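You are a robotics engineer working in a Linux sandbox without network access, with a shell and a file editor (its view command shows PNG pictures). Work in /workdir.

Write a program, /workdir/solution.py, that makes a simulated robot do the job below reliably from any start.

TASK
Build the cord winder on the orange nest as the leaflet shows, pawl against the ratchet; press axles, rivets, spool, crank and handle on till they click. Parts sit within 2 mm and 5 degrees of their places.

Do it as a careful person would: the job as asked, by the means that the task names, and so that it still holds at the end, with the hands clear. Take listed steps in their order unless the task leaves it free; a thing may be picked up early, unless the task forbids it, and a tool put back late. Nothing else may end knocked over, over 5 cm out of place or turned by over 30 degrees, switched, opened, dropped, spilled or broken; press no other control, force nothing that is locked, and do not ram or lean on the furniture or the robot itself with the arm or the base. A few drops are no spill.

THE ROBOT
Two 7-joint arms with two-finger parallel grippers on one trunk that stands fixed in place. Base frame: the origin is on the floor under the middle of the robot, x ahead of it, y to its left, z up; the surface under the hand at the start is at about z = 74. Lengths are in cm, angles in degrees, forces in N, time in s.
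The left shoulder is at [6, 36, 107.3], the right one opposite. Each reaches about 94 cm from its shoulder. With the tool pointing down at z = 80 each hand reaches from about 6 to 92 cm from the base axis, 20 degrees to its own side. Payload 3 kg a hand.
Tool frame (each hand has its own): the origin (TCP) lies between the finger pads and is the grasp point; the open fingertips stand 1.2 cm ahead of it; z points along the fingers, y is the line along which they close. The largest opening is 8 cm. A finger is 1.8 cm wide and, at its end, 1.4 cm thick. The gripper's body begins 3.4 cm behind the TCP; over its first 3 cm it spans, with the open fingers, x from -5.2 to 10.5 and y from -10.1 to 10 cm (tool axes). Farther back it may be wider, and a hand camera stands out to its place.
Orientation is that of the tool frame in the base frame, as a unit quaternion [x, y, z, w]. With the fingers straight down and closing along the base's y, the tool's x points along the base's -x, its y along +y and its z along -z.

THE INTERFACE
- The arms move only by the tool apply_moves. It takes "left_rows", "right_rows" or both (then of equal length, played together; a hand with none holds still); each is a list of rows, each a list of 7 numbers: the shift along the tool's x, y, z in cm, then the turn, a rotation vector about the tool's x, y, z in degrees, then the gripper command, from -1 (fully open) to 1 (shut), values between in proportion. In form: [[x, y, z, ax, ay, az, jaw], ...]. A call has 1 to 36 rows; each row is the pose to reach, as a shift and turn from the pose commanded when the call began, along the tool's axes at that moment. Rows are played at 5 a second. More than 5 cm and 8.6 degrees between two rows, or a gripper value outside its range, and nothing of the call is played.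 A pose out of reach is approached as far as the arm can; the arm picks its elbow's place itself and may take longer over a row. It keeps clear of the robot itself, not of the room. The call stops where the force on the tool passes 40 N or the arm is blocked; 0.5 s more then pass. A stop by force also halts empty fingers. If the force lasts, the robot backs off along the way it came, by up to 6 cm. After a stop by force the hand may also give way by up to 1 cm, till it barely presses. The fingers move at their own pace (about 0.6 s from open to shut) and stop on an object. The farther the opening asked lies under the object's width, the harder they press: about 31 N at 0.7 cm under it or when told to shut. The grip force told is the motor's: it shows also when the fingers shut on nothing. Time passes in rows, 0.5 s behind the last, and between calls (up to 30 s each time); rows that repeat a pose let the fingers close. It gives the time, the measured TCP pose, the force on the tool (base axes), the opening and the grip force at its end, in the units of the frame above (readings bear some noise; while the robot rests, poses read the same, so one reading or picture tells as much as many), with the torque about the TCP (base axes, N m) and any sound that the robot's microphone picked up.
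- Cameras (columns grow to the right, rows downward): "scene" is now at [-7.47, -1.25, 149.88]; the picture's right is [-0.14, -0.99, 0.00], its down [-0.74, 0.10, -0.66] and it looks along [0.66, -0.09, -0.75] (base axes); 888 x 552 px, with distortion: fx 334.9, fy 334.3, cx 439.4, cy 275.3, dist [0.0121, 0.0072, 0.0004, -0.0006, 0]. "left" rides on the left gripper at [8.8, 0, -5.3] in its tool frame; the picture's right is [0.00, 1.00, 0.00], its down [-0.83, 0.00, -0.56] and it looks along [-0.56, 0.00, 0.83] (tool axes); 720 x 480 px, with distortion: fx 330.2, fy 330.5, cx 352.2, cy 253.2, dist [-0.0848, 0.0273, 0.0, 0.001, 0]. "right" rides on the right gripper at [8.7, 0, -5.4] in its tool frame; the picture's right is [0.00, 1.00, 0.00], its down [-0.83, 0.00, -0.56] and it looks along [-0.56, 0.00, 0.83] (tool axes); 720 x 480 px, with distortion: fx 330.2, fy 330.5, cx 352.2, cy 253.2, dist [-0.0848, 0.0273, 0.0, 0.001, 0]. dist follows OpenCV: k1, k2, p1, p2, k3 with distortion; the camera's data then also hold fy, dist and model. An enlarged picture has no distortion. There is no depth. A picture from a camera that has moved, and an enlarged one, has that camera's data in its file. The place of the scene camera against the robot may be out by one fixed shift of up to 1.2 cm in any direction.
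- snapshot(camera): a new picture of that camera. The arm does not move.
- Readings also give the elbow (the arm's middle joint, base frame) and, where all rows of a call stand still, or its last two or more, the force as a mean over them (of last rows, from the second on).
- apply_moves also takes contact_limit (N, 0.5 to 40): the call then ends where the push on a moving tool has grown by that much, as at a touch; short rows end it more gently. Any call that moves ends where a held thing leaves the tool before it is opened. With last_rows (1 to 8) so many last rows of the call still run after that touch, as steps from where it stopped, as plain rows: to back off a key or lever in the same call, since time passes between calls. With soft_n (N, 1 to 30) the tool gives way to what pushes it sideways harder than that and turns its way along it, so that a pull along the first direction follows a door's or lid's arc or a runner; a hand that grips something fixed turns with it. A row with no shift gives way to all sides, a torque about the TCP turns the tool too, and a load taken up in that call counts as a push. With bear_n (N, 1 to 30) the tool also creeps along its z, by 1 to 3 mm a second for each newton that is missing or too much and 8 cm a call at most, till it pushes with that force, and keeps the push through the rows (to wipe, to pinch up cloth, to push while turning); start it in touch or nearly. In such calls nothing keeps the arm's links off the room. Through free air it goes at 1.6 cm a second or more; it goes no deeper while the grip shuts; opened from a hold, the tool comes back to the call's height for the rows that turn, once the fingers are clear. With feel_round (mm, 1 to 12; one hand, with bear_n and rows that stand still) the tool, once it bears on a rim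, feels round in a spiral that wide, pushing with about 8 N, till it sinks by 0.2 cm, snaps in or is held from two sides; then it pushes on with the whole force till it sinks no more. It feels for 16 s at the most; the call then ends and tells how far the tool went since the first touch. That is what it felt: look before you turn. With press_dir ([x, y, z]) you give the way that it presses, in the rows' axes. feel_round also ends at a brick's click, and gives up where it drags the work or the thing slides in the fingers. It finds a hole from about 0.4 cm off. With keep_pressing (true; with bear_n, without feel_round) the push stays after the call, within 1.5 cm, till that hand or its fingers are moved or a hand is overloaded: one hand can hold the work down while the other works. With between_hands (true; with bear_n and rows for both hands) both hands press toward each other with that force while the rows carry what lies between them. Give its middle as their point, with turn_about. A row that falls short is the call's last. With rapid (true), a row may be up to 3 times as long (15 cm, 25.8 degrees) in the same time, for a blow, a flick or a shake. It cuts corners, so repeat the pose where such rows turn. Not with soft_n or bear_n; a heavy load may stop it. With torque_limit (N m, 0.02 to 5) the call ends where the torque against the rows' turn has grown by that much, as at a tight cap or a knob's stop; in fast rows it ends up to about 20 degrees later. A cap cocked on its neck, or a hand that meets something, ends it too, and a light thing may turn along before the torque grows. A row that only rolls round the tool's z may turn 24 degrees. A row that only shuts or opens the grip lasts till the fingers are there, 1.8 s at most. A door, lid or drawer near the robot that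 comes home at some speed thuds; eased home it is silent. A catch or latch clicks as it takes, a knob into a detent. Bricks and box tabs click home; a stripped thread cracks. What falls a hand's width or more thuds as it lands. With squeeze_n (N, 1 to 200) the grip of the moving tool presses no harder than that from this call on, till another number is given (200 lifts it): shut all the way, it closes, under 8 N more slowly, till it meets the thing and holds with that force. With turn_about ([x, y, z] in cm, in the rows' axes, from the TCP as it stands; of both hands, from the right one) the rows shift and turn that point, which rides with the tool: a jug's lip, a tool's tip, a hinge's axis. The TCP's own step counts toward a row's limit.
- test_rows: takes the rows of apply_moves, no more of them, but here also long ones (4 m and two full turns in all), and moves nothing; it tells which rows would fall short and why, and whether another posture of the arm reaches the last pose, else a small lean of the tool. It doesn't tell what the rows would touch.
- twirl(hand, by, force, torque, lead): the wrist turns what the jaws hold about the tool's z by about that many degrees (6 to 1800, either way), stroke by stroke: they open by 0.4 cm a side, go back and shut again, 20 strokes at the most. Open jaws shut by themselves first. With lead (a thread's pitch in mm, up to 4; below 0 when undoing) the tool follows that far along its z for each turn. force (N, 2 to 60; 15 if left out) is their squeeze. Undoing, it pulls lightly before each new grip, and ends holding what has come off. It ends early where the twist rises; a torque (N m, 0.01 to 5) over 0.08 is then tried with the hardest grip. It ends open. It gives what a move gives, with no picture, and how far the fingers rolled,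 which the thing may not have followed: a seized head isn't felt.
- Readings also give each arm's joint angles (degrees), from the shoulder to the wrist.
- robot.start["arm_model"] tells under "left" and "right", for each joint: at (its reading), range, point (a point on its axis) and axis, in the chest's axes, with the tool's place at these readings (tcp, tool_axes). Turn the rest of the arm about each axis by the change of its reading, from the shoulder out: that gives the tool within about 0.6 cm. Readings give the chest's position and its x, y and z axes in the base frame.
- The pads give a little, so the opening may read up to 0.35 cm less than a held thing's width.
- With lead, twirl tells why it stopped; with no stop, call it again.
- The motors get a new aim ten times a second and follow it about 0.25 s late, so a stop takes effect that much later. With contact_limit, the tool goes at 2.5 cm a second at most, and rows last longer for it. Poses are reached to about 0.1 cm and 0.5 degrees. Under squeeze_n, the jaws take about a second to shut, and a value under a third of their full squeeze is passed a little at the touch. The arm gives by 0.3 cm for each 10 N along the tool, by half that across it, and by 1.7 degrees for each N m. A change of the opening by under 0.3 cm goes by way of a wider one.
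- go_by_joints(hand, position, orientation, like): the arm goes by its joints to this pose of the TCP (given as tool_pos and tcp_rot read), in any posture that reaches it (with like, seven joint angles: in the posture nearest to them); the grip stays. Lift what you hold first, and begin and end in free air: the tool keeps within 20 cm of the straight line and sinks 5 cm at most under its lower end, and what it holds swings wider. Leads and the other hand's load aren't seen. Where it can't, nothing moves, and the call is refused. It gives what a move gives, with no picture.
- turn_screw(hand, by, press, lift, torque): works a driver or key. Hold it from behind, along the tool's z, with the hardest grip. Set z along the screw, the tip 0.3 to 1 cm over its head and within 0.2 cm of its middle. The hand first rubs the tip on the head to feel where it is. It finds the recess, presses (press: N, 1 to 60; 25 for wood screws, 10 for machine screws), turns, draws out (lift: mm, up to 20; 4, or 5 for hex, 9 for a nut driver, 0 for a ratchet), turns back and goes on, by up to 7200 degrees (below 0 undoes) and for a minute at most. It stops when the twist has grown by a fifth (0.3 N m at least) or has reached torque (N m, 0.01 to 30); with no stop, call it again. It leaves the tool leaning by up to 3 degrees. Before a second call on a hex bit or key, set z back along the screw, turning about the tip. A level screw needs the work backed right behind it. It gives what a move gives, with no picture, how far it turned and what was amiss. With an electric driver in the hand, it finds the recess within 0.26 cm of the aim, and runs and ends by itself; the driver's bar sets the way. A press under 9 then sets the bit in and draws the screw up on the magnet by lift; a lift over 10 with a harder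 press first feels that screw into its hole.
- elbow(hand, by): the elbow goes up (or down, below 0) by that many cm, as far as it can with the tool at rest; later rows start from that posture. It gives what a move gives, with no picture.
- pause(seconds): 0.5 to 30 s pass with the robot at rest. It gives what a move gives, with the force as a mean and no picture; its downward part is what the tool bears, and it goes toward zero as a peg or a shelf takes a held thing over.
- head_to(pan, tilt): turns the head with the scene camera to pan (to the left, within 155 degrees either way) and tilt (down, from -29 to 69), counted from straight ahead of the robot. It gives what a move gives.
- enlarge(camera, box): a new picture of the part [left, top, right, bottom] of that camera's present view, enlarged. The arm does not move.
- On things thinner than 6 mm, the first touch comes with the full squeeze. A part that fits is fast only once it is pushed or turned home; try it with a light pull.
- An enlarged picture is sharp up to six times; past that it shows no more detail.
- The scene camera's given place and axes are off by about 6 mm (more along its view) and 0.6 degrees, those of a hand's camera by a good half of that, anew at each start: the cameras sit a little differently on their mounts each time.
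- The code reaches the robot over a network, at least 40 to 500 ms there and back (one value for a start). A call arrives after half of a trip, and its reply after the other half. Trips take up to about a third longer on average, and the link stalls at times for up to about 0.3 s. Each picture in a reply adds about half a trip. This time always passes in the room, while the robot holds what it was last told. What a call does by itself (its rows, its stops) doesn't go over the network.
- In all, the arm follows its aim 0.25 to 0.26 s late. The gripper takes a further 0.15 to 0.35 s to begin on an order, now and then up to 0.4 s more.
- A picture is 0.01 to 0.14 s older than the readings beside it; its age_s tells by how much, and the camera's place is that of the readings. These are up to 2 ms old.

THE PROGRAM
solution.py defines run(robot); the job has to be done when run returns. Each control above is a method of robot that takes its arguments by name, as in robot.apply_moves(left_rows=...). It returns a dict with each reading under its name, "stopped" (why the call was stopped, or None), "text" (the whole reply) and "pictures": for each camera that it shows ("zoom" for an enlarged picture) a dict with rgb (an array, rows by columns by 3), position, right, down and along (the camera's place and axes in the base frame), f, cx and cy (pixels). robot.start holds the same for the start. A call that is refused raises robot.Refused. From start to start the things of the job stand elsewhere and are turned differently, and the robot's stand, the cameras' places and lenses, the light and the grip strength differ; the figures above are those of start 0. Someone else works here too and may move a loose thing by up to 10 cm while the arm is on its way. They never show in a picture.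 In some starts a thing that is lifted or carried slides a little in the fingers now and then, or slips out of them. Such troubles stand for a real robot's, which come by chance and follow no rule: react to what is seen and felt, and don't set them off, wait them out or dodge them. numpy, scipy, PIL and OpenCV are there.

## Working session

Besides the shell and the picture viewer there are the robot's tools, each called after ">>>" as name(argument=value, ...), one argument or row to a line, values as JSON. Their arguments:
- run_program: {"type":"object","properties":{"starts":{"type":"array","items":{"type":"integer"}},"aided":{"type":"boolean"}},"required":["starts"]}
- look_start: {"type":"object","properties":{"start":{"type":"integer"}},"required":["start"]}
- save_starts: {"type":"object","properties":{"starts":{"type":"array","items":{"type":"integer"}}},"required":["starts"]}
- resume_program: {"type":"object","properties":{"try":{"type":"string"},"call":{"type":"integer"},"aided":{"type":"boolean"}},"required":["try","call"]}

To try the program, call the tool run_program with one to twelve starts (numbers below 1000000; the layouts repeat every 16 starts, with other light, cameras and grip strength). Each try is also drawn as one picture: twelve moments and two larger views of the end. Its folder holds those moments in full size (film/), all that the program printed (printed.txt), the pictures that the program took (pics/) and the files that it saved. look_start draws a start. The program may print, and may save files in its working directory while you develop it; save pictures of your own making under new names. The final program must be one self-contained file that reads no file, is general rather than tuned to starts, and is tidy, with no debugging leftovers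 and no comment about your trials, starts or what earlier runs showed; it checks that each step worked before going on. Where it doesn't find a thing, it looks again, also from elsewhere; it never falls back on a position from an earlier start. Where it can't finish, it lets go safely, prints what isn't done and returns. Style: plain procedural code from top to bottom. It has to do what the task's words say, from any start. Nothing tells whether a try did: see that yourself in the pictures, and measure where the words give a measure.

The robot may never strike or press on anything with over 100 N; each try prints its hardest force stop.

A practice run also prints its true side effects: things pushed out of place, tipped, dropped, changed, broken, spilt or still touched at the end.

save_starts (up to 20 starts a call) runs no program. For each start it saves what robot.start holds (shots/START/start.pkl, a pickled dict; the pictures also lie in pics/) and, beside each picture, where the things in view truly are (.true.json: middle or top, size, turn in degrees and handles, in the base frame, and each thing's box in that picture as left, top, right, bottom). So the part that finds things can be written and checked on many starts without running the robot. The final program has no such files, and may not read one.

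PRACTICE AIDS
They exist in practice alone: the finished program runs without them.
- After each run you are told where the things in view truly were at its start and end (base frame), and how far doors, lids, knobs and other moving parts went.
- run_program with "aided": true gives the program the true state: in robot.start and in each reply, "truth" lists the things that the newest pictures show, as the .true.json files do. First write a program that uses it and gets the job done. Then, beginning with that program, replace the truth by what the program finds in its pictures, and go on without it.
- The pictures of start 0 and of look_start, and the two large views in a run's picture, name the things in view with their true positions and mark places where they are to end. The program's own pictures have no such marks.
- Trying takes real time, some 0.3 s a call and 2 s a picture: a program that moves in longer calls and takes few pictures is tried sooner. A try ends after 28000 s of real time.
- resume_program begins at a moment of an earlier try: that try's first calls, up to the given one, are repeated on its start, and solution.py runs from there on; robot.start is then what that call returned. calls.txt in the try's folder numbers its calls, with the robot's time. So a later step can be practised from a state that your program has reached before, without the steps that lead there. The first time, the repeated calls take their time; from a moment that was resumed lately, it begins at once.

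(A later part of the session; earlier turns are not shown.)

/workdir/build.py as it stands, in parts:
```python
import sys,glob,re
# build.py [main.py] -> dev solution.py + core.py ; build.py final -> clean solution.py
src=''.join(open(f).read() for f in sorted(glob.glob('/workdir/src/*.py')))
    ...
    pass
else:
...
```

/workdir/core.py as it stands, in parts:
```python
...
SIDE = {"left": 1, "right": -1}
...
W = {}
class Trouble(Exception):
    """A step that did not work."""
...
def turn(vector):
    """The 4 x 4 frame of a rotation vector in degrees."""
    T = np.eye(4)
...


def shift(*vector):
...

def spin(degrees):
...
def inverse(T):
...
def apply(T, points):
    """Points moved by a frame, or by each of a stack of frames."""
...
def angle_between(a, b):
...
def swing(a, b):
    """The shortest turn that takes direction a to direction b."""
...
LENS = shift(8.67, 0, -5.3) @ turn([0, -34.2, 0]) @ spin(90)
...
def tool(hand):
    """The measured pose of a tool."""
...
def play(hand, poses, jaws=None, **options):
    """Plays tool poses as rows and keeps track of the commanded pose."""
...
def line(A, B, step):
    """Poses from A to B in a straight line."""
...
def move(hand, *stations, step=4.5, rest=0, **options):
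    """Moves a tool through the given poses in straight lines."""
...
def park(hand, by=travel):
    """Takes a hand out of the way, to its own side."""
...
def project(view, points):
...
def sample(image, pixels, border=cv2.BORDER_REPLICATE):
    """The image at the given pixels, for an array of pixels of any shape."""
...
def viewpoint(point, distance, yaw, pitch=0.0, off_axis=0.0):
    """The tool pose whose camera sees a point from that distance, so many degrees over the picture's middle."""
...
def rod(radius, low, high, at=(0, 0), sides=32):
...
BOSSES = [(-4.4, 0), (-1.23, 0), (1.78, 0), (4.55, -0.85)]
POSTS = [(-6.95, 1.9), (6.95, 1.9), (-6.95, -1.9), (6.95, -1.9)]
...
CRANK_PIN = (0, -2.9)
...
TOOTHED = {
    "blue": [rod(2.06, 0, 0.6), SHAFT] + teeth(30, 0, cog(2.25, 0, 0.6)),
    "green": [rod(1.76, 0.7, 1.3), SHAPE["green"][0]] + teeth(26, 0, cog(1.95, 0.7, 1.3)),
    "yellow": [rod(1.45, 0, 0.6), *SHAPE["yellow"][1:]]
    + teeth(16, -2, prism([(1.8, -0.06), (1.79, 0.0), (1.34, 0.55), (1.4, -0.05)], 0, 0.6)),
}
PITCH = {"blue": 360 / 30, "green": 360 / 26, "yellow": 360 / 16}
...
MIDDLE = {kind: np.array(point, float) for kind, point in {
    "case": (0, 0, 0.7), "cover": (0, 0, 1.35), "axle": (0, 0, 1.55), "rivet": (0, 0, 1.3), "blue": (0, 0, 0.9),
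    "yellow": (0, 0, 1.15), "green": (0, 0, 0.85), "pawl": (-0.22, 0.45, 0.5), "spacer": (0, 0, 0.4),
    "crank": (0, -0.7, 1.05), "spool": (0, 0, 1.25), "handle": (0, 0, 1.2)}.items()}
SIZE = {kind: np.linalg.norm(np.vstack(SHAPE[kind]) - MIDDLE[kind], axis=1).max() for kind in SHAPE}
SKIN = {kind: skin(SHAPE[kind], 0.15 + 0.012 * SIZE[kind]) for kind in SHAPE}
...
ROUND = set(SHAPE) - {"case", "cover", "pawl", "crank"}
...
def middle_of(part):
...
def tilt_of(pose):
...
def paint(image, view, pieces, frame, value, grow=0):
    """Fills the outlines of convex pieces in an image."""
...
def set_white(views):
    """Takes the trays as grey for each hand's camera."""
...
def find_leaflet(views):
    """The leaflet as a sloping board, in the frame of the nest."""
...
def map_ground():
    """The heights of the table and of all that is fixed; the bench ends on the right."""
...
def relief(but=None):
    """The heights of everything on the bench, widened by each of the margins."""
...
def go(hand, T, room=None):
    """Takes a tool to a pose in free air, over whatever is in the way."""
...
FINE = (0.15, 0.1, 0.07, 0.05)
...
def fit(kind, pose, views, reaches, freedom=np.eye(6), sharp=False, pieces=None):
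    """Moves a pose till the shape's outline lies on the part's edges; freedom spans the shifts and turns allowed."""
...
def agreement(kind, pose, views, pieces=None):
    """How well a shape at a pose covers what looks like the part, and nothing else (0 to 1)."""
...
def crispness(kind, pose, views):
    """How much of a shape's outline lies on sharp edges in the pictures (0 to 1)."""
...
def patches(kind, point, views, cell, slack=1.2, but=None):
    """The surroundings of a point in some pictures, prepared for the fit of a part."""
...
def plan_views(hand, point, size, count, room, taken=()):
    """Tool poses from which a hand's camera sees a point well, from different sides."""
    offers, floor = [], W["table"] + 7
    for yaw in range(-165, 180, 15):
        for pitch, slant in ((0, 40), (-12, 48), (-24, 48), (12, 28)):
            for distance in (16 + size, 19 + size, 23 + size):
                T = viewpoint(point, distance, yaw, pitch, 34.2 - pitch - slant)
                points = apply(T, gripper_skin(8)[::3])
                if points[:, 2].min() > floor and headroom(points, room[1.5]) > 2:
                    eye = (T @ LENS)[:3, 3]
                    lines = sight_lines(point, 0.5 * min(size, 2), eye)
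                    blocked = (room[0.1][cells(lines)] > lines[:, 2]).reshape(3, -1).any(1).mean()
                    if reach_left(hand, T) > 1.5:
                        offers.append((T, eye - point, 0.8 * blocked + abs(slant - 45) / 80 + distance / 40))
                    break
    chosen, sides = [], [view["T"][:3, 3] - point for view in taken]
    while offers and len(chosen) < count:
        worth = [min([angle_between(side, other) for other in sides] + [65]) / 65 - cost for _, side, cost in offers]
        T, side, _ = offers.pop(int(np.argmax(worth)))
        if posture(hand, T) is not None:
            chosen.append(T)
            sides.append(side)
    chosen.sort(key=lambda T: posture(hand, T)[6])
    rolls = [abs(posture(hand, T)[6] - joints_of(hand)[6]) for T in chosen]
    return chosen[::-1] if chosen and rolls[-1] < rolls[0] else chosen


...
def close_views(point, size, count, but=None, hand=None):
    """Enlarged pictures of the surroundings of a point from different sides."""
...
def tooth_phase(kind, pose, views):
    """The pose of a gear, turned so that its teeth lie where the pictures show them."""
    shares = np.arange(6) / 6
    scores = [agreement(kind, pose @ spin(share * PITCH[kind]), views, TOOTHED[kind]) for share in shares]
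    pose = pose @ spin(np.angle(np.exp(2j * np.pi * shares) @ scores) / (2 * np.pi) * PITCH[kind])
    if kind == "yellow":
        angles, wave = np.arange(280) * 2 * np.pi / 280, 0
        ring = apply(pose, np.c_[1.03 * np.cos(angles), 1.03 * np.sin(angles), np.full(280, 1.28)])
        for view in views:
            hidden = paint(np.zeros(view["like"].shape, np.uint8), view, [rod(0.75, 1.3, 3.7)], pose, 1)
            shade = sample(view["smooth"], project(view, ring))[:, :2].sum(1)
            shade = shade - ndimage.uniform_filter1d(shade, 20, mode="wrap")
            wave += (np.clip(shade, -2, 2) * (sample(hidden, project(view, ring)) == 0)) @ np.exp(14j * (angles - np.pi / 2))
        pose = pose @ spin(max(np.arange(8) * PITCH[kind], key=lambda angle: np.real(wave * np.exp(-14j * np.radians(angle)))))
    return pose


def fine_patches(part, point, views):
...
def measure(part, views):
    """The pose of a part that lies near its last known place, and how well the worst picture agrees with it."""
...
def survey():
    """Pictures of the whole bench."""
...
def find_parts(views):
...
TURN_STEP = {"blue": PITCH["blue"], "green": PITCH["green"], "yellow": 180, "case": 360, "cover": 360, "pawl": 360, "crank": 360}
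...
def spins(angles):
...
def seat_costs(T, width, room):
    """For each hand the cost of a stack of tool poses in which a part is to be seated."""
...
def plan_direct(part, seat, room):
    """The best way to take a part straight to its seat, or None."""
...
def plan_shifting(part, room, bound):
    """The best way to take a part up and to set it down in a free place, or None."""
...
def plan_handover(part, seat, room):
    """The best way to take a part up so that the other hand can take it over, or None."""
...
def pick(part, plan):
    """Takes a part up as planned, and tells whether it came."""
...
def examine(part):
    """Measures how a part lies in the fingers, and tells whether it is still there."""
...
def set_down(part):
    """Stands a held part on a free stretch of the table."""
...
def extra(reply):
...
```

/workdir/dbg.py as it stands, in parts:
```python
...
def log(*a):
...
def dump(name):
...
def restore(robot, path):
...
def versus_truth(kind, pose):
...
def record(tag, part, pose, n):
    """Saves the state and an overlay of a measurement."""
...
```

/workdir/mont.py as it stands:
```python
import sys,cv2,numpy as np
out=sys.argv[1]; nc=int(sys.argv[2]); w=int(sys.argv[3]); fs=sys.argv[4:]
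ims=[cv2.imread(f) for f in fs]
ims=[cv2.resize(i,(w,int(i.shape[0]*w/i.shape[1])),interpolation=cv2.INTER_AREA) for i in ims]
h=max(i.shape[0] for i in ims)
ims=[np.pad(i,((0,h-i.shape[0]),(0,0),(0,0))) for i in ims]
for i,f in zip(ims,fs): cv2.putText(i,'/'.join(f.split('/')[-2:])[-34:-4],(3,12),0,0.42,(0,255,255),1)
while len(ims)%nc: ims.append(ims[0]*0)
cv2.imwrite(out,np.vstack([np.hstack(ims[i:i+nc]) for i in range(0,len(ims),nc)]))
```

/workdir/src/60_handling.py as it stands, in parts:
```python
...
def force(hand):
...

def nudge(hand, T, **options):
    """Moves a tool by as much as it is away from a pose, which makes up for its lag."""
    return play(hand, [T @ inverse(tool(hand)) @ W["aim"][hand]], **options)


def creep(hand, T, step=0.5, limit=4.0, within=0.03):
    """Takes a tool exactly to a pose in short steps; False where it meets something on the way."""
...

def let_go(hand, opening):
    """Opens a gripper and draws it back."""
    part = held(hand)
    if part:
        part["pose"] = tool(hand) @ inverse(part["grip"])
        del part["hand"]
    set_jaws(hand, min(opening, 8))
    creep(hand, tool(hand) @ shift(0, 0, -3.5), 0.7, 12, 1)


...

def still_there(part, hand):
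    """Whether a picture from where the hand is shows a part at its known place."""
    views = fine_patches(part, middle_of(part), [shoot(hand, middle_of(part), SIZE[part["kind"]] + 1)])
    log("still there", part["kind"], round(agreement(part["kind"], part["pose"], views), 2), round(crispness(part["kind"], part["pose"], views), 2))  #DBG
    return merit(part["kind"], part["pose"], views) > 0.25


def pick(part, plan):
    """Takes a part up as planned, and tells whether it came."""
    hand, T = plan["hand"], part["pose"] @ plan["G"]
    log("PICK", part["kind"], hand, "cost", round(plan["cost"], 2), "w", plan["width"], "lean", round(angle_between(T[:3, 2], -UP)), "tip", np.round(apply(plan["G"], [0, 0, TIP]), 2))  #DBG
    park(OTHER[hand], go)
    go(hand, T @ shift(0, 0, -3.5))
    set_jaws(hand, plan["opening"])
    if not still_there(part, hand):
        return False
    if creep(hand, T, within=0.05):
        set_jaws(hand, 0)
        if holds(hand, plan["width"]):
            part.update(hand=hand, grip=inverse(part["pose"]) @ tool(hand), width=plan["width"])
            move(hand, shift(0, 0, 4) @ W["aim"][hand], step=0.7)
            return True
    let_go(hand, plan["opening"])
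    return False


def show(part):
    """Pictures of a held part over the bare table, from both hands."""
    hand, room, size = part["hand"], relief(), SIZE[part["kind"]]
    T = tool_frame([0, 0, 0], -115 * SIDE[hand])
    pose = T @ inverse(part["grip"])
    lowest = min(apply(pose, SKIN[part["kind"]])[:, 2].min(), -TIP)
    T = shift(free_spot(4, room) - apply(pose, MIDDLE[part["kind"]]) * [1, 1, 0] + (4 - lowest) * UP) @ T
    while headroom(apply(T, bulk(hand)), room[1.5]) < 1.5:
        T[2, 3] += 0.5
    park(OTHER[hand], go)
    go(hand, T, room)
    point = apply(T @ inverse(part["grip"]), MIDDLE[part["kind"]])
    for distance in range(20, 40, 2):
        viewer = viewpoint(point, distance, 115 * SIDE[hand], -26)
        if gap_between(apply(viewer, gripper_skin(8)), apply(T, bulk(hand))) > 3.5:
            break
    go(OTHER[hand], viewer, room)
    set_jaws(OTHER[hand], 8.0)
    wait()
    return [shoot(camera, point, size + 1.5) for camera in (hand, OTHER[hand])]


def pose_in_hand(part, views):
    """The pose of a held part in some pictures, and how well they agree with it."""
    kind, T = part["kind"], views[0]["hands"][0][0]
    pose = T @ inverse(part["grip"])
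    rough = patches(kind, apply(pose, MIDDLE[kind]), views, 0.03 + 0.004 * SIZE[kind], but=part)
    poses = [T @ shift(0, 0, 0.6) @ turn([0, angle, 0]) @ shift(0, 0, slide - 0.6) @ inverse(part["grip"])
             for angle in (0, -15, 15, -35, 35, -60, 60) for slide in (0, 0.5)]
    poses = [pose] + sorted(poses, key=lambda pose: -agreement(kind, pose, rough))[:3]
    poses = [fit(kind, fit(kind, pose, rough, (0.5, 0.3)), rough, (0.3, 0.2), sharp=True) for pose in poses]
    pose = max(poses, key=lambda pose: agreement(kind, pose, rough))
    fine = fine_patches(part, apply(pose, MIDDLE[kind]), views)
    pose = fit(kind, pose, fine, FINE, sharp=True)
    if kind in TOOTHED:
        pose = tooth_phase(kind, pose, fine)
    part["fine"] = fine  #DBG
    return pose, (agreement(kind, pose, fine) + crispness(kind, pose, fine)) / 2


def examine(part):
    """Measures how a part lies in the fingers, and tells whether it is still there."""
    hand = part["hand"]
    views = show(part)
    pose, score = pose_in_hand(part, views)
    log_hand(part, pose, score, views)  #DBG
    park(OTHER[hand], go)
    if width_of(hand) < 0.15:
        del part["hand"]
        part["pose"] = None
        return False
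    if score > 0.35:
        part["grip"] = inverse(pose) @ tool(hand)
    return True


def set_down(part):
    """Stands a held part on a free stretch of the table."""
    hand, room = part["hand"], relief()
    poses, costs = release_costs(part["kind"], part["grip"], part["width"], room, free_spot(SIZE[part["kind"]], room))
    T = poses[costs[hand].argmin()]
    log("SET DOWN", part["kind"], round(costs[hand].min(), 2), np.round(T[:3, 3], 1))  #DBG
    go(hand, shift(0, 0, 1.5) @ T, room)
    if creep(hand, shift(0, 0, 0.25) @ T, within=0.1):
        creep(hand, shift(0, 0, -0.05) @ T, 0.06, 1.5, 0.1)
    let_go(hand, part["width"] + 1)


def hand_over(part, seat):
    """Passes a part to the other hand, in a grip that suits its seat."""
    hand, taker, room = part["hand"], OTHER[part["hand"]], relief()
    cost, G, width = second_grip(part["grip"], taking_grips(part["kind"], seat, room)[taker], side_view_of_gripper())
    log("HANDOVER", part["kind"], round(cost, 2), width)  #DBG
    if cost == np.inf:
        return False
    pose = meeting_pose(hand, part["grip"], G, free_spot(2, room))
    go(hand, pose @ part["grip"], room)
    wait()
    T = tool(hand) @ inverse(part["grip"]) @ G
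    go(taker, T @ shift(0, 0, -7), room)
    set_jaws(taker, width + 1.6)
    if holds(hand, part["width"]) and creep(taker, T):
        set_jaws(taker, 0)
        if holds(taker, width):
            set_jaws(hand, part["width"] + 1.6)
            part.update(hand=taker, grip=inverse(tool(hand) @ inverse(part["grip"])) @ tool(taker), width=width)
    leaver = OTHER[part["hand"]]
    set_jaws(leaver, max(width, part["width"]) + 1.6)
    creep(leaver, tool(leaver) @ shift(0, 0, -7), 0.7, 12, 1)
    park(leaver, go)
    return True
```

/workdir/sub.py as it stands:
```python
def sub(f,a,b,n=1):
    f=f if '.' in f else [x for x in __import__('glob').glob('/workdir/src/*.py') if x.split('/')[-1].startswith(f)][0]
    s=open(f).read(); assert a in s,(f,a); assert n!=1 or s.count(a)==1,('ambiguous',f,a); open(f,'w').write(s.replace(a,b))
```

View /workdir/runs/020_start16/film.png

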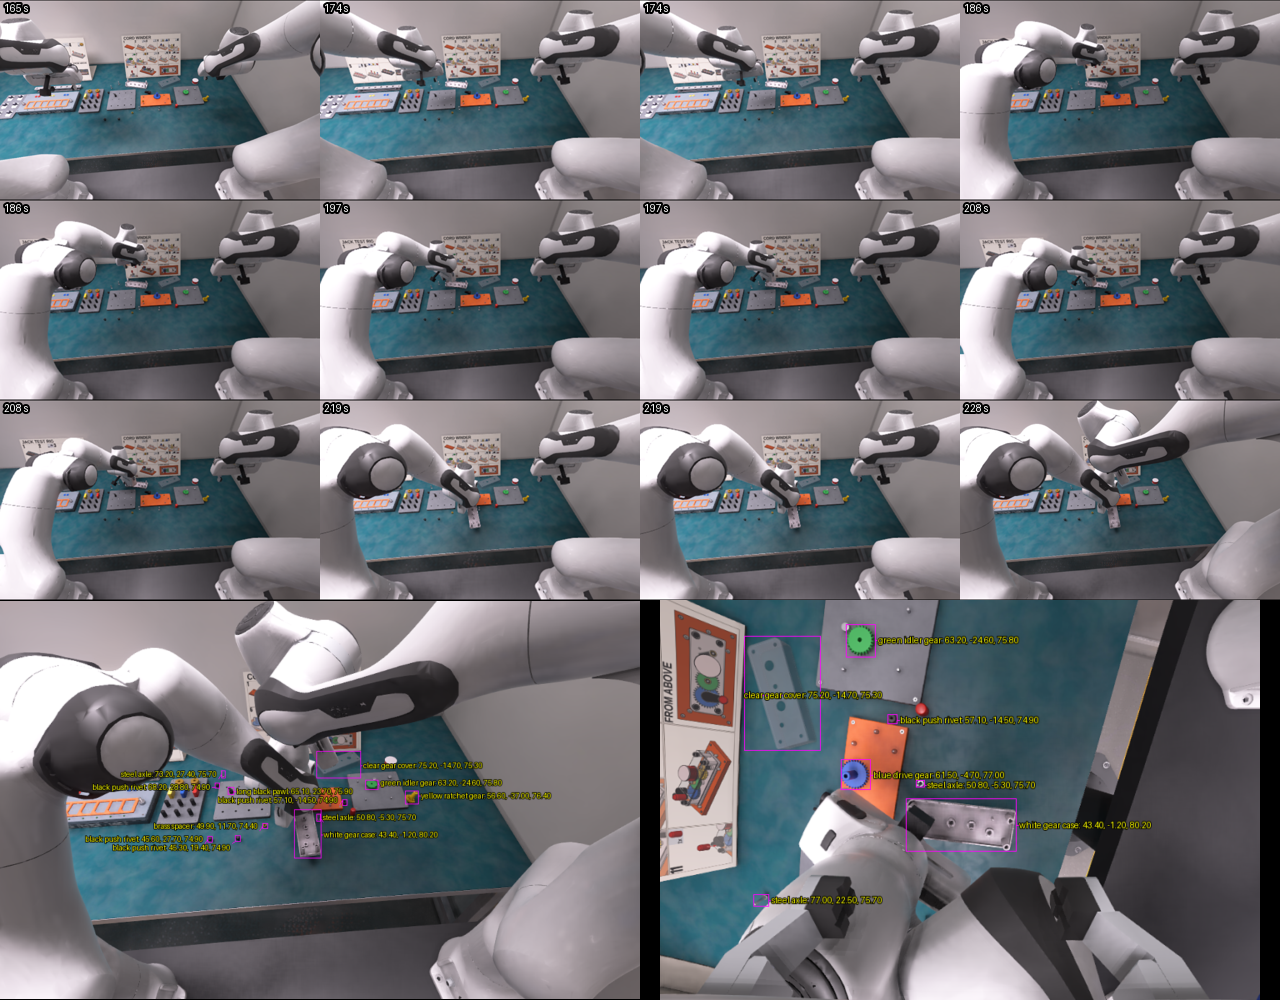

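```bash
cd /workdir && cat > t2.py <<'E'
from dev import *
for d in (20,26,30):
    T=viewpoint(np.array([43.4,-1.2,79.]),d,115,-26); print(T[:3,3],(T@LENS)[:3,3],(T@LENS)[:3,2],T[:3,2])
E
timeout 100 python3 t2.py; grep -n "def show" -A22 src/60_handling.py | tail -12
```

```text
[42.294  1.171 90.231] [44.606 -3.785 98.796] [-0.06   0.129 -0.99 ] [ 0.185 -0.397 -0.899]
[42.656  0.396 96.17 ] [ 44.967  -4.561 104.734] [-0.06   0.129 -0.99 ] [ 0.185 -0.397 -0.899]
[ 42.897  -0.121 100.129] [ 45.208  -5.078 108.693] [-0.06   0.129 -0.99 ] [ 0.185 -0.397 -0.899]
80-    point = apply(T @ inverse(part["grip"]), MIDDLE[part["kind"]])
81-    for distance in range(20, 40, 2):
82-        viewer = viewpoint(point, distance, 115 * SIDE[hand], -26)
83-        if gap_between(apply(viewer, gripper_skin(8)), apply(T, bulk(hand))) > 3.5:
84-            break
85-    go(OTHER[hand], viewer, room)
86-    set_jaws(OTHER[hand], 8.0)
87-    wait()
88-    return [shoot(camera, point, size + 1.5) for camera in (hand, OTHER[hand])]
89-
90-
91-def pose_in_hand(part, views):
```

```bash
cd /workdir && python3 - <<'E'
from sub import sub
sub('37','''((0, 40), (-12, 48), (-24, 48), (12, 28))''','''((0, 40), (14, 42), (-12, 30))''')
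sub('37','34.2 - pitch - slant','slant - 34.2 - pitch')
sub('37','abs(slant - 45) / 80','abs(slant - 40) / 80')
sub('60','115 * SIDE[hand], -26)','115 * SIDE[hand], 26)')
s=open('dbg.py').read()
s+='''

def guarded(f):
    try:
        f()
    except Exception:
        import traceback
        t = traceback.format_exc(); log(t); print(t[-400:]); dump("crash")
'''
open('dbg.py','w').write(s)
E
cat > m.py <<'E'
def locate(part):
    views = close_views(middle_of(part), SIZE[part["kind"]], 3, part)
    pose, score = measure(part, views)
    log("LOCATE", part["kind"], round(score, 2), versus_truth(part["kind"], pose)); record("near", part, pose, 3)
    part["pose"] = pose

def main():
    for p in W["parts"]:
        if np.all(abs(apply(inverse(W['nest']), middle_of(p))[:2]) < [10, 4.8]) or p["kind"] == "case":
            locate(p)
            plan = plan_shifting(p, relief(p), 6)
            if pick(p, plan) and examine(p):
                set_down(p)
    for h in SIDE: park(h, go)
    dump("cleared")

def run(robot):
    restore(robot, "/workdir/runs/018_start16/surveyed.pkl")
    W["nest"][2, 3] -= 0.03; W["table"] -= 0.03; map_ground()
    guarded(main)
E
python3 build.py m.py
```

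```text
(no output)
```

>>> resume_program(
  try="018_start16",
  call=109,
  aided=true,
)

```text
start 16: the program ran to its end; ended at 426 s after 169 calls; force stops 0; side effects: none; picture: runs/021_start16/film.png
truly, at the start (base frame, cm): white gear case middle [75.5, 9.5, 75.7], turned -104.0 degrees; clear gear cover middle [75.2, -14.7, 75.3], turned 114.0 degrees; blue drive gear middle [61.5, -4.7, 77.0], turned -58.0 degrees; green idler gear middle [63.2, -24.6, 75.8], turned 115.0 degrees; yellow ratchet gear middle [56.6, -37.0, 76.4], turned -129.0 degrees; long black pawl middle [65.1, 23.7, 75.9], turned -92.0 degrees; brass spacer middle [49.9, 11.7, 74.4], turned -148.0 degrees; brass spacer middle [57.9, 4.8, 75.6], turned -85.0 degrees; steel axle middle [52.2, 7.2, 75.7], turned -171.0 degrees; steel axle middle [77.0, 22.5, 75.7], turned 107.0 degrees; steel axle middle [73.2, 27.4, 75.7], turned -6.0 degrees; steel axle middle [50.8, -5.3, 75.7], turned -164.0 degrees; black push rivet middle [68.2, 28.8, 74.9], turned 39.0 degrees; black push rivet middle [45.3, 19.4, 74.9], turned -146.0 degrees; black push rivet middle [57.1, -14.5, 74.9], turned 73.0 degrees; black push rivet middle [45.6, 27.7, 74.9], turned 61.0 degrees
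truly, at the end (base frame, cm): white gear case middle [40.0, 1.1, 75.7], turned -120.0 degrees; clear gear cover middle [75.2, -14.7, 75.3], turned 114.0 degrees; blue drive gear middle [44.9, -9.6, 75.8], turned -48.0 degrees; green idler gear middle [63.2, -24.6, 75.8], turned 115.0 degrees; yellow ratchet gear middle [56.6, -37.0, 76.4], turned -129.0 degrees; long black pawl middle [65.1, 23.7, 75.9], turned -92.0 degrees; brass spacer middle [49.9, 11.7, 74.4], turned -148.0 degrees; brass spacer middle [47.7, -0.5, 74.4], turned -131.0 degrees; steel axle middle [52.2, 7.2, 75.7], turned -171.0 degrees; steel axle middle [77.0, 22.5, 75.7], turned 107.0 degrees; steel axle middle [73.2, 27.4, 75.7], turned -6.0 degrees; steel axle middle [50.8, -5.3, 75.7], turned -164.0 degrees; black push rivet middle [68.2, 28.8, 74.9], turned 39.0 degrees; black push rivet middle [45.3, 19.4, 74.9], turned -146.0 degrees; black push rivet middle [57.1, -14.5, 74.9], turned 73.0 degrees; black push rivet middle [45.6, 27.7, 74.9], turned 61.0 degrees
```

```bash
cd /workdir && grep -v "play\|travel" runs/021_start16/log.txt | cut -c1-200; python3 mont.py pics/a.png 1 1200 runs/021_start16/o*hand*.jpg; grep -A28 "SET DOWN spacer" runs/021_start16/log.txt | cut -c16-140
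```

```text
[  12   188 v3] merits case [(0, 1.02)]
[  12   188 v3] merits case [(0, 1.01)]
[  12   188 v3] ends case [np.float64(0.639), np.float64(0.058)]
[  12   188 v3] LOCATE case 0.95 TRUTH d [ 0.01  0.07 -0.03] tilt 0.0/0 yaw -104.1/-104.0
[  14   188 v3] PICK case left cost 1.2 w 1.0 lean 0 tip [-6.95 -1.9   1.35]
[  18   197 v4] still there case 0.94 0.98
[  40   227 v6] IN HAND case score 0.94 moved(tool) [ 0.082  0.019 -0.024] [ 1.2  1.2 -0.2] TRUTH d [ 0.03  0.04 -0.03] tilt 1.2/0 yaw -174.7/-175.0
[  44   233 v6] SET DOWN case 0.02 [41.7  8.1 76.6]
[  70   272 v9] merits blue [(0, 0.98), (0, 0.93), (1, 0.93), (19, 0.6), (1, 0.92), (0, 0.93)]
[  71   272 v9] merits blue [(0, 0.91), (1, 0.86), (1, 0.86), (19, 0.54), (1, 0.86), (1, 0.86)]
[  71   272 v9] LOCATE blue 0.86 TRUTH d [0.03 0.09 0.02] tilt 0.0/0 yaw -9.9/-58.0
[  72   272 v9] PICK blue right cost 0.43 w 1.4 lean 0 tip [0.   0.   1.25]
[  75   280 v10] still there blue 0.88 0.69
[  96   312 v12] IN HAND blue score 0.75 moved(tool) [0.03  0.03  0.009] [ 0.2 -1.3 -0. ] TRUTH d [-0.08 -0.05 -0.  ] tilt 1.3/0 yaw 24.8/-23.0
[  99   317 v12] SET DOWN blue 0.03 [45.  -9.5 76.5]
[ 120   353 v15] merits spacer [(0, 0.98), (2, 0.92), (87, 0.85), (93, 0.85), (2, 0.92), (91, 0.85)]
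[ 120   353 v15] merits spacer [(0, 0.96), (4, 0.91), (81, 0.8), (99, 0.8), (4, 0.91), (84, 0.8)]
[ 120   353 v15] LOCATE spacer 0.87 TRUTH d [ 0.04  0.02 -0.03] tilt 0.0/0 yaw -1.2/-85.0
[ 121   353 v15] PICK spacer left cost 1.68 w 1.2 lean 0 tip [ 0.   -0.    0.15]
[ 124   362 v16] still there spacer 0.93 0.98
[ 145   394 v18] IN HAND spacer score 0.76 moved(tool) [-0.105  0.152  0.121] [-2.6 72.9 10.8] TRUTH d [-0.03 -0.16 -0.24] tilt 72.7/0 yaw -90.0/177.0
[ 148   399 v18] SET DOWN spacer 7.16 [47.8 -0.5 75.7]
[ 162   425 v18] CHECKPOINT cleared call 278
] SET DOWN spacer 7.16 [47.8 -0.5 75.7]
] play left 1 {} [ 36.86 -13.53  81.21] miss [0.02 0.03 0.  ] F [0.1, -0.1, 0.3] w 1.1  
] travel left [47.77 -0.52 81.19] miss [-0.    0.01 -0.02] [ 40  25   0 127   3  24 -24] w 1.1  
] travel left [47.77 -0.57 77.24] miss [-0.   -0.04  0.03] [ 40  31   0 126   3  19 -24] w 1.1  
] play left 1 {'contact_limit': 4.0} [47.73 -0.54 76.79] miss [-0.05 -0.02  0.01] F [-0.3, -0.7, 0.0] w 1.1  
] play left 1 {'contact_limit': 4.0} [47.83 -0.54 76.36] miss [ 0.01 -0.01 -0.02] F [-0.1, 1.2, -0.1] w 1.1  
] play left 1 {'contact_limit': 4.0} [47.74 -0.51 75.99] miss [-0.02  0.01  0.02] F [0.2, 0.3, 0.2] w 1.1  
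] play left 1 {'contact_limit': 1.5} [47.73 -0.52 75.88] miss [-0.04  0.   -0.04] F [-1.0, -0.3, -0.1] w 1.1  
] play left 1 {'contact_limit': 1.5} [47.83 -0.51 75.88] miss [ 0.04  0.01 -0.04] F [0.0, -0.6, 0.0] w 1.1  
] play left 1 {'contact_limit': 1.5} [47.71 -0.49 75.9 ] miss [-0.01  0.04  0.04] F [0.1, 0.5, -0.2] w 1.1  
] play left 1 {'contact_limit': 1.5} [47.77 -0.55 75.75] miss [0.   0.02 0.02] F [-0.3, -0.7, 0.9] w 1.1  
] play left 1 {'contact_limit': 1.5} [47.76 -0.58 75.64] miss [-0.01 -0.03 -0.05] F [0.1, 0.4, -0.3] w 1.1  
] play left 1 {'contact_limit': 1.5} [47.75 -0.47 75.67] miss [-0.03  0.03 -0.04] F [-0.1, -0.2, 0.3] w 1.1  
] play left 2 {} [47.75 -0.48 75.67] miss [-0.03  0.02 -0.04] F [0.1, -0.7, -0.7] w 2.24  
] play left 1 {'contact_limit': 12} [47.73 -0.47 76.27] miss [-0.05  0.   -0.02] F [0.2, 0.5, -0.1] w 2.24  
] play left 1 {'contact_limit': 12} [47.74 -0.38 76.81] miss [-0.04  0.04 -0.05] F [-0.2, 0.0, -0.2] w 2.24  
] play left 1 {'contact_limit': 12} [47.74 -0.4  77.42] miss [-0.03  0.03 -0.05] F [-1.2, 0.0, 0.4] w 2.24  
] play left 1 {'contact_limit': 12} [47.76 -0.41 77.99] miss [ 0.   -0.02 -0.06] F [0.1, 0.2, -0.2] w 2.24  
] play left 1 {'contact_limit': 12} [47.66 -0.26 78.62] miss [-0.05  0.05 -0.02] F [0.2, 0.0, 0.1] w 2.24  
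] play left 1 {'contact_limit': 12} [47.75 -0.35 79.16] miss [-0.02  0.   -0.03] F [-0.6, -0.1, -0.7] w 2.24  
] travel left [45.84 18.88 91.61] miss [-0.02  0.06  0.02] [ 26  -4  -2 150   1  32  -9] w 2.24  
] travel left [ 43.9   37.98 104.  ] miss [-0.1  -0.02  0.03] [ -2 -27   0 151   0  56  -3] w 2.24  
] CHECKPOINT cleared call 278
```

View /workdir/pics/a.png

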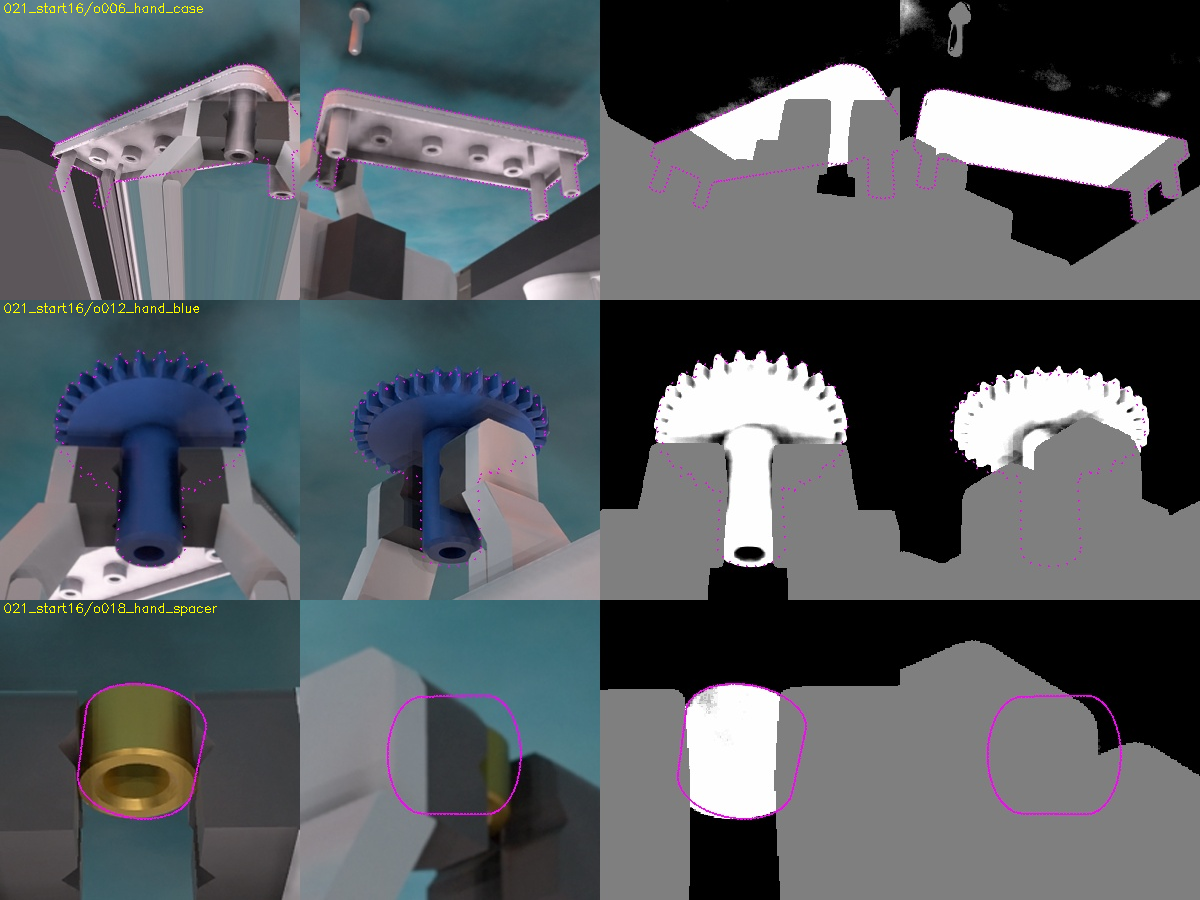

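```bash
cd /workdir && python3 - <<'E'
from sub import sub
s=open('src/60_handling.py').read()
a=s.index('def nudge'); b=s.index('def let_go')
s=s[:a]+'''def creep(hand, T, step=0.5, limit=4.0, tries=0):
    """Takes a tool to a pose in short steps that make up for its lag; False where it meets something on the way."""
    free, lag = force(hand), np.zeros(3)
    for station in line(tool(hand), T, step) + [None] * tries:
        if station is None:
            if np.linalg.norm(tool(hand)[:3, 3] - T[:3, 3]) < 0.05:
                break
            station = T
        if play(hand, [shift(lag) @ station], contact_limit=limit)["stopped"] or np.linalg.norm(force(hand) - free) > limit + 1.5:
            return False
        lag += 0.4 * (station[:3, 3] - tool(hand)[:3, 3])
    return True


'''+s[b:]
a=s.index('def pose_in_hand'); b=s.index('def examine')
s=s[:a]+'''def pose_in_hand(part, views):
    """The pose of a held part in some pictures, and how well they agree with it."""
    def best(poses, views):
        return max(poses, key=lambda pose: agreement(kind, pose, views) + 0.04 * (pose is poses[0]))

    kind, T = part["kind"], views[0]["hands"][0][0]
    taken = T @ inverse(part["grip"])
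    sliding = np.c_[T[:3, [0, 2]].T, np.zeros((2, 3))]
    if kind not in ROUND:
        sliding = np.vstack([sliding, np.r_[0, 0, 0, taken[:3, 2]], np.r_[T[:3, 1], 0, 0, 0]])
    swinging = np.vstack([sliding, np.r_[0, 0, 0, T[:3, 1]]]) if SIZE[kind] < 2.2 else np.eye(6)
    rough = patches(kind, apply(taken, MIDDLE[kind]), views, 0.03 + 0.004 * SIZE[kind], but=part)
    poses = [T @ shift(0, 0, 0.6) @ turn([0, angle, 0]) @ shift(0, 0, slide - 0.6) @ inverse(part["grip"])
             for angle in (-15, 15, -35, 35, -60, 60) for slide in (0, 0.5)]
    poses = [taken] + sorted(poses, key=lambda pose: -agreement(kind, pose, rough))[:3]
    poses = [fit(kind, fit(kind, pose, rough, (0.5, 0.3), swinging), rough, (0.3, 0.2), swinging, True) for pose in poses]
    fine = fine_patches(part, apply(best(poses, rough), MIDDLE[kind]), views)
    pose = best([fit(kind, pose, fine, FINE, swinging, True) for pose in poses], fine)
    log("swung", round(angle_between(pose[:3, 2], taken[:3, 2]), 1))  #DBG
    if np.radians(angle_between(pose[:3, 2], taken[:3, 2])) * SIZE[kind] < 0.05:
        middle = apply(pose, MIDDLE[kind])
        pose = fit(kind, shift(middle) @ swing(pose[:3, 2], taken[:3, 2]) @ shift(-middle) @ pose, fine, FINE[2:], sliding, True)
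    if kind in TOOTHED:
        pose = tooth_phase(kind, pose, fine)
    part["fine"] = fine  #DBG
    return pose, (agreement(kind, pose, fine) + crispness(kind, pose, fine)) / 2


'''+s[b:]
open('src/60_handling.py','w').write(s)
sub('60','creep(hand, tool(hand) @ shift(0, 0, -3.5), 0.7, 12, 1)','move(hand, tool(hand) @ shift(0, 0, -3.5), step=0.5)')
sub('60','creep(leaver, tool(leaver) @ shift(0, 0, -7), 0.7, 12, 1)','move(leaver, tool(leaver) @ shift(0, 0, -7), step=0.7)')
sub('60','if creep(hand, T, within=0.05):','if creep(hand, T, tries=3):')
sub('60','and creep(taker, T):','and creep(taker, T, tries=3):')
sub('60','''    if creep(hand, shift(0, 0, 0.25) @ T, within=0.1):
        creep(hand, shift(0, 0, -0.05) @ T, 0.06, 1.5, 0.1)
''','''    if creep(hand, shift(0, 0, 0.25) @ T):
        creep(hand, shift(0, 0, -0.04) @ T, 0.1, 2)
''')
sub('60','''            part.update(hand=hand, grip=inverse(part["pose"]) @ tool(hand), width=plan["width"])
''','''            part.update(hand=hand, grip=centred(inverse(part["pose"]) @ tool(hand), plan["G"]), width=plan["width"])
''')
sub('60','''grip=inverse(tool(hand) @ inverse(part["grip"])) @ tool(taker), width=width)''','''grip=centred(part["grip"] @ inverse(tool(hand)) @ tool(taker), G), width=width)''')
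sub('60','''def still_there''','''def centred(grip, planned):
    """A grip once the fingers have pushed the part into the middle."""
    return grip @ shift(0, (inverse(grip) @ planned)[1, 3], 0)


def still_there''')
sub('60','-115 * SIDE[hand])','-90 * SIDE[hand])')
sub('60','115 * SIDE[hand], 26)','90 * SIDE[hand], 26)')
sub('37','''    pose = pose @ spin(np.angle(np.exp(2j * np.pi * shares) @ scores) / (2 * np.pi) * PITCH[kind])
    if kind == "yellow":
        angles, wave = np.arange(280) * 2 * np.pi / 280, 0
        ring = apply(pose, np.c_[1.03 * np.cos(angles), 1.03 * np.sin(angles), np.full(280, 1.28)])
        for view in views:
            hidden = paint(np.zeros(view["like"].shape, np.uint8), view, [rod(0.75, 1.3, 3.7)], pose, 1)
            shade = sample(view["smooth"], project(view, ring))[:, :2].sum(1)
            shade = shade - ndimage.uniform_filter1d(shade, 20, mode="wrap")
            wave += (np.clip(shade, -2, 2) * (sample(hidden, project(view, ring)) == 0)) @ np.exp(14j * (angles - np.pi / 2))
        pose = pose @ spin(max(np.arange(8) * PITCH[kind], key=lambda angle: np.real(wave * np.exp(-14j * np.radians(angle)))))
    return pose
''','''    return pose @ spin(np.angle(np.exp(2j * np.pi * shares) @ scores) / (2 * np.pi) * PITCH[kind])


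def pinion_phase(pose, views):
    """The pose of the yellow gear, turned by whole ratchet teeth so that its pinion lies as the pictures show it."""
    angles, wave = np.arange(280) * 2 * np.pi / 280, 0
    ring = apply(pose, np.c_[1.03 * np.cos(angles), 1.03 * np.sin(angles), np.full(280, 1.28)])
    for view in views:
        hidden = paint(np.zeros(view["like"].shape, np.uint8), view, [rod(0.75, 1.3, 3.7)], pose, 1)
        shade = sample(view["smooth"], project(view, ring))[:, :2].sum(1)
        shade = shade - ndimage.uniform_filter1d(shade, 20, mode="wrap")
        wave += (np.clip(shade, -2, 2) * (sample(hidden, project(view, ring)) == 0)) @ np.exp(14j * (angles - np.pi / 2))
    return pose @ spin(max(np.arange(8) * PITCH["yellow"], key=lambda angle: np.real(wave * np.exp(-14j * np.radians(angle)))))
''')
sub('37','''        pose = tooth_phase(kind, pose, fine)
''','''        pose = tooth_phase(kind, pose, fine)
    if kind == "yellow":
        pose = pinion_phase(pose, fine)
''')
E
cat > src/70_assembly.py <<'E'


# ---------------------------------------------------------------- getting a part ready

def search_bench():
    """Looks over the whole bench for all loose parts."""
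    views = survey()
    for part in W["parts"]:
        if "seated" not in part and "hand" not in part:
            part["pose"] = None
    if "board" not in W:
        set_white(views)
        find_leaflet(views)
        map_ground()
    find_parts(views)
    log("FOUND", [(p["kind"], p["pose"] is not None and round(p["score"], 2)) for p in W["parts"] if "seated" not in p])  #DBG


def locate(part):
    """Measures a loose part from near, and tells whether it is where it was thought to be."""
    views = close_views(middle_of(part), SIZE[part["kind"]], 3, part)
    pose, score = measure(part, views)
    log("LOCATE", part["kind"], round(score, 2), np.round(pose[:3, 3], 2), round(tilt_of(pose)), versus_truth(part["kind"], pose)); record("near", part, pose, len(views))  #DBG
    part["pose"] = pose if score > 0.4 else None
    return score > 0.4


def seating_pose(part, seat):
    """The best tool pose for seating a held part, or None where its grip does not allow it."""
    T = seat @ spins(np.arange(0, 359, TURN_STEP.get(part["kind"], 15))) @ part["grip"]
    costs = seat_costs(T, part["width"], relief())[part["hand"]]
    log("seating", part["kind"], round(costs.min(), 2))  #DBG
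    return T[costs.argmin()] if costs.min() < 5 else None


def fetch(kind, seat):
    """Gets a part of a kind into a hand, in a grip in which it can be seated."""
    for _ in range(10):
        loose = [part for part in W["parts"] if part["kind"] == kind and "seated" not in part and part["pose"] is not None]
        if not loose:
            search_bench()
            continue
        part = min(loose, key=lambda part: np.linalg.norm(middle_of(part) - seat[:3, 3]))
        if not locate(part):
            continue
        room = relief(part)
        plan = plan_direct(part, seat, room) or plan_shifting(part, room, 6) or plan_handover(part, seat, room) \
            or plan_shifting(part, room, 14)
        if plan is None:
            raise Trouble(f"the {kind} cannot be taken up where it lies")
        if not pick(part, plan) or not examine(part):
            continue
        if "handover" in plan and hand_over(part, seat) and not examine(part):
            continue
        if (plan["firm"] or "handover" in plan) and seating_pose(part, seat) is not None:
            return part
        set_down(part)
    raise Trouble(f"the {kind} cannot be got hold of")


def on_nest(part):
    return part["pose"] is not None and (abs(apply(inverse(W["nest"]) @ part["pose"], SKIN[part["kind"]])) < [9.5, 4.4, 9]).all(1).any()


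def clear_nest():
    """Takes loose parts off the nest."""
    for _ in range(20):
        if any(part["pose"] is None for part in W["parts"]):
            search_bench()
        part = next((part for part in W["parts"] if on_nest(part)), None)
        if part is None:
            return
        if locate(part) and on_nest(part):
            plan = plan_shifting(part, relief(part), 14)
            if plan and pick(part, plan) and examine(part):
                set_down(part)
    raise Trouble("the nest cannot be cleared")


# ---------------------------------------------------------------- building

ENTRY = {"case": 0.85, "axle": 0.7, "blue": 2.55, "yellow": 2.55, "green": 2.55, "pawl": 2.55, "spacer": 1.25, "cover": 2.45,
         "rivet": 1.0, "crank": 1.1, "spool": 1.1, "handle": 1.15}
STEPS = [("case", (0, 0, 0))] + [("axle", (*at, 0.25)) for at in BOSSES] \
    + [(kind, (*BOSSES[k], 1.1)) for kind, k in (("blue", 0), ("yellow", 2), ("pawl", 3), ("green", 1))] \
    + [("spacer", (*BOSSES[k], 2.4)) for k in (1, 3)] + [("cover", (0, 0, 0.95))] + [("rivet", (*at, 2.65)) for at in POSTS] \
    + [("crank", (*BOSSES[0], 3.7)), ("spool", (*BOSSES[2], 3.7)), ("handle", (BOSSES[0][0], CRANK_PIN[1], 5.3))]
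E
cat > m.py <<'E'
def probe(part, seat, top):
    hand, T = part["hand"], seating_pose(part, seat)
    e = ENTRY[part["kind"]]
    go(hand, shift(0, 0, e + 2) @ T)
    creep(hand, shift(0, 0, e + 0.2) @ T, tries=3)
    for h in np.arange(e + 0.1, -1.5, -0.12):
        r = play(hand, [shift(0, 0, h) @ T] * 3)
        log("PROBE %.2f" % h, np.round(tool(hand)[:3, 3] - T[:3, 3], 2), force(hand), extra(r))
        if force(hand)[2] > top or r["stopped"]: break
    log(r["text"])
    play(hand, [shift(0, 0, 0.03) @ tool(hand)] * 2)
    let_go(hand, part["width"] + 0.7)
    part["seated"] = True
    part["pose"] = seat
    views = close_views(middle_of(part), SIZE[part["kind"]], 3, part)
    log("placed", versus_truth(part["kind"], seat)); record("seat", part, seat, len(views))

def main():
    seat = W["nest"].copy()
    probe(fetch("case", seat), seat, 8)
    dump("case")
    seat = W["nest"] @ shift(STEPS[1][1])
    probe(fetch("axle", seat), seat, 30)
    dump("axle")

def run(robot):
    restore(robot, "/workdir/runs/021_start16/cleared.pkl")
    guarded(main)
E
python3 build.py m.py
```

```text
(no output)
```

>>> resume_program(
  try="021_start16",
  call=278,
  aided=true,
)

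```text
start 16: the program ran to its end; ended at 847 s after 236 calls; force stops 1, the hardest at 40 N; side effects: none; picture: runs/022_start16/film.png
truly, at the start (base frame, cm): white gear case middle [75.5, 9.5, 75.7], turned -104.0 degrees; clear gear cover middle [75.2, -14.7, 75.3], turned 114.0 degrees; blue drive gear middle [61.5, -4.7, 77.0], turned -58.0 degrees; green idler gear middle [63.2, -24.6, 75.8], turned 115.0 degrees; yellow ratchet gear middle [56.6, -37.0, 76.4], turned -129.0 degrees; long black pawl middle [65.1, 23.7, 75.9], turned -92.0 degrees; brass spacer middle [49.9, 11.7, 74.4], turned -148.0 degrees; brass spacer middle [57.9, 4.8, 75.6], turned -85.0 degrees; steel axle middle [52.2, 7.2, 75.7], turned -171.0 degrees; steel axle middle [77.0, 22.5, 75.7], turned 107.0 degrees; steel axle middle [73.2, 27.4, 75.7], turned -6.0 degrees; steel axle middle [50.8, -5.3, 75.7], turned -164.0 degrees; black push rivet middle [68.2, 28.8, 74.9], turned 39.0 degrees; black push rivet middle [45.3, 19.4, 74.9], turned -146.0 degrees; black push rivet middle [57.1, -14.5, 74.9], turned 73.0 degrees; black push rivet middle [45.6, 27.7, 74.9], turned 61.0 degrees
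truly, at the end (base frame, cm): white gear case middle [59.1, -3.5, 76.9], turned -90.0 degrees; clear gear cover middle [75.2, -14.7, 75.3], turned 114.0 degrees; blue drive gear middle [45.0, -9.6, 75.8], turned -48.0 degrees; green idler gear middle [63.2, -24.6, 75.8], turned 115.0 degrees; yellow ratchet gear middle [56.6, -37.0, 76.4], turned -129.0 degrees; long black pawl middle [65.1, 23.7, 75.9], turned -92.0 degrees; brass spacer middle [49.9, 11.7, 74.4], turned -148.0 degrees; brass spacer middle [47.7, -0.5, 74.4], turned -131.0 degrees; steel axle middle [41.5, -1.6, 75.7], turned 180.0 degrees; steel axle middle [77.0, 22.5, 75.7], turned 107.0 degrees; steel axle middle [73.2, 27.4, 75.7], turned -6.0 degrees; steel axle middle [59.1, 0.9, 77.3], turned -147.0 degrees; black push rivet middle [68.2, 28.8, 74.9], turned 39.0 degrees; black push rivet middle [45.3, 19.4, 74.9], turned -146.0 degrees; black push rivet middle [57.1, -14.5, 74.9], turned 73.0 degrees; black push rivet middle [45.6, 27.7, 74.9], turned 61.0 degrees
```

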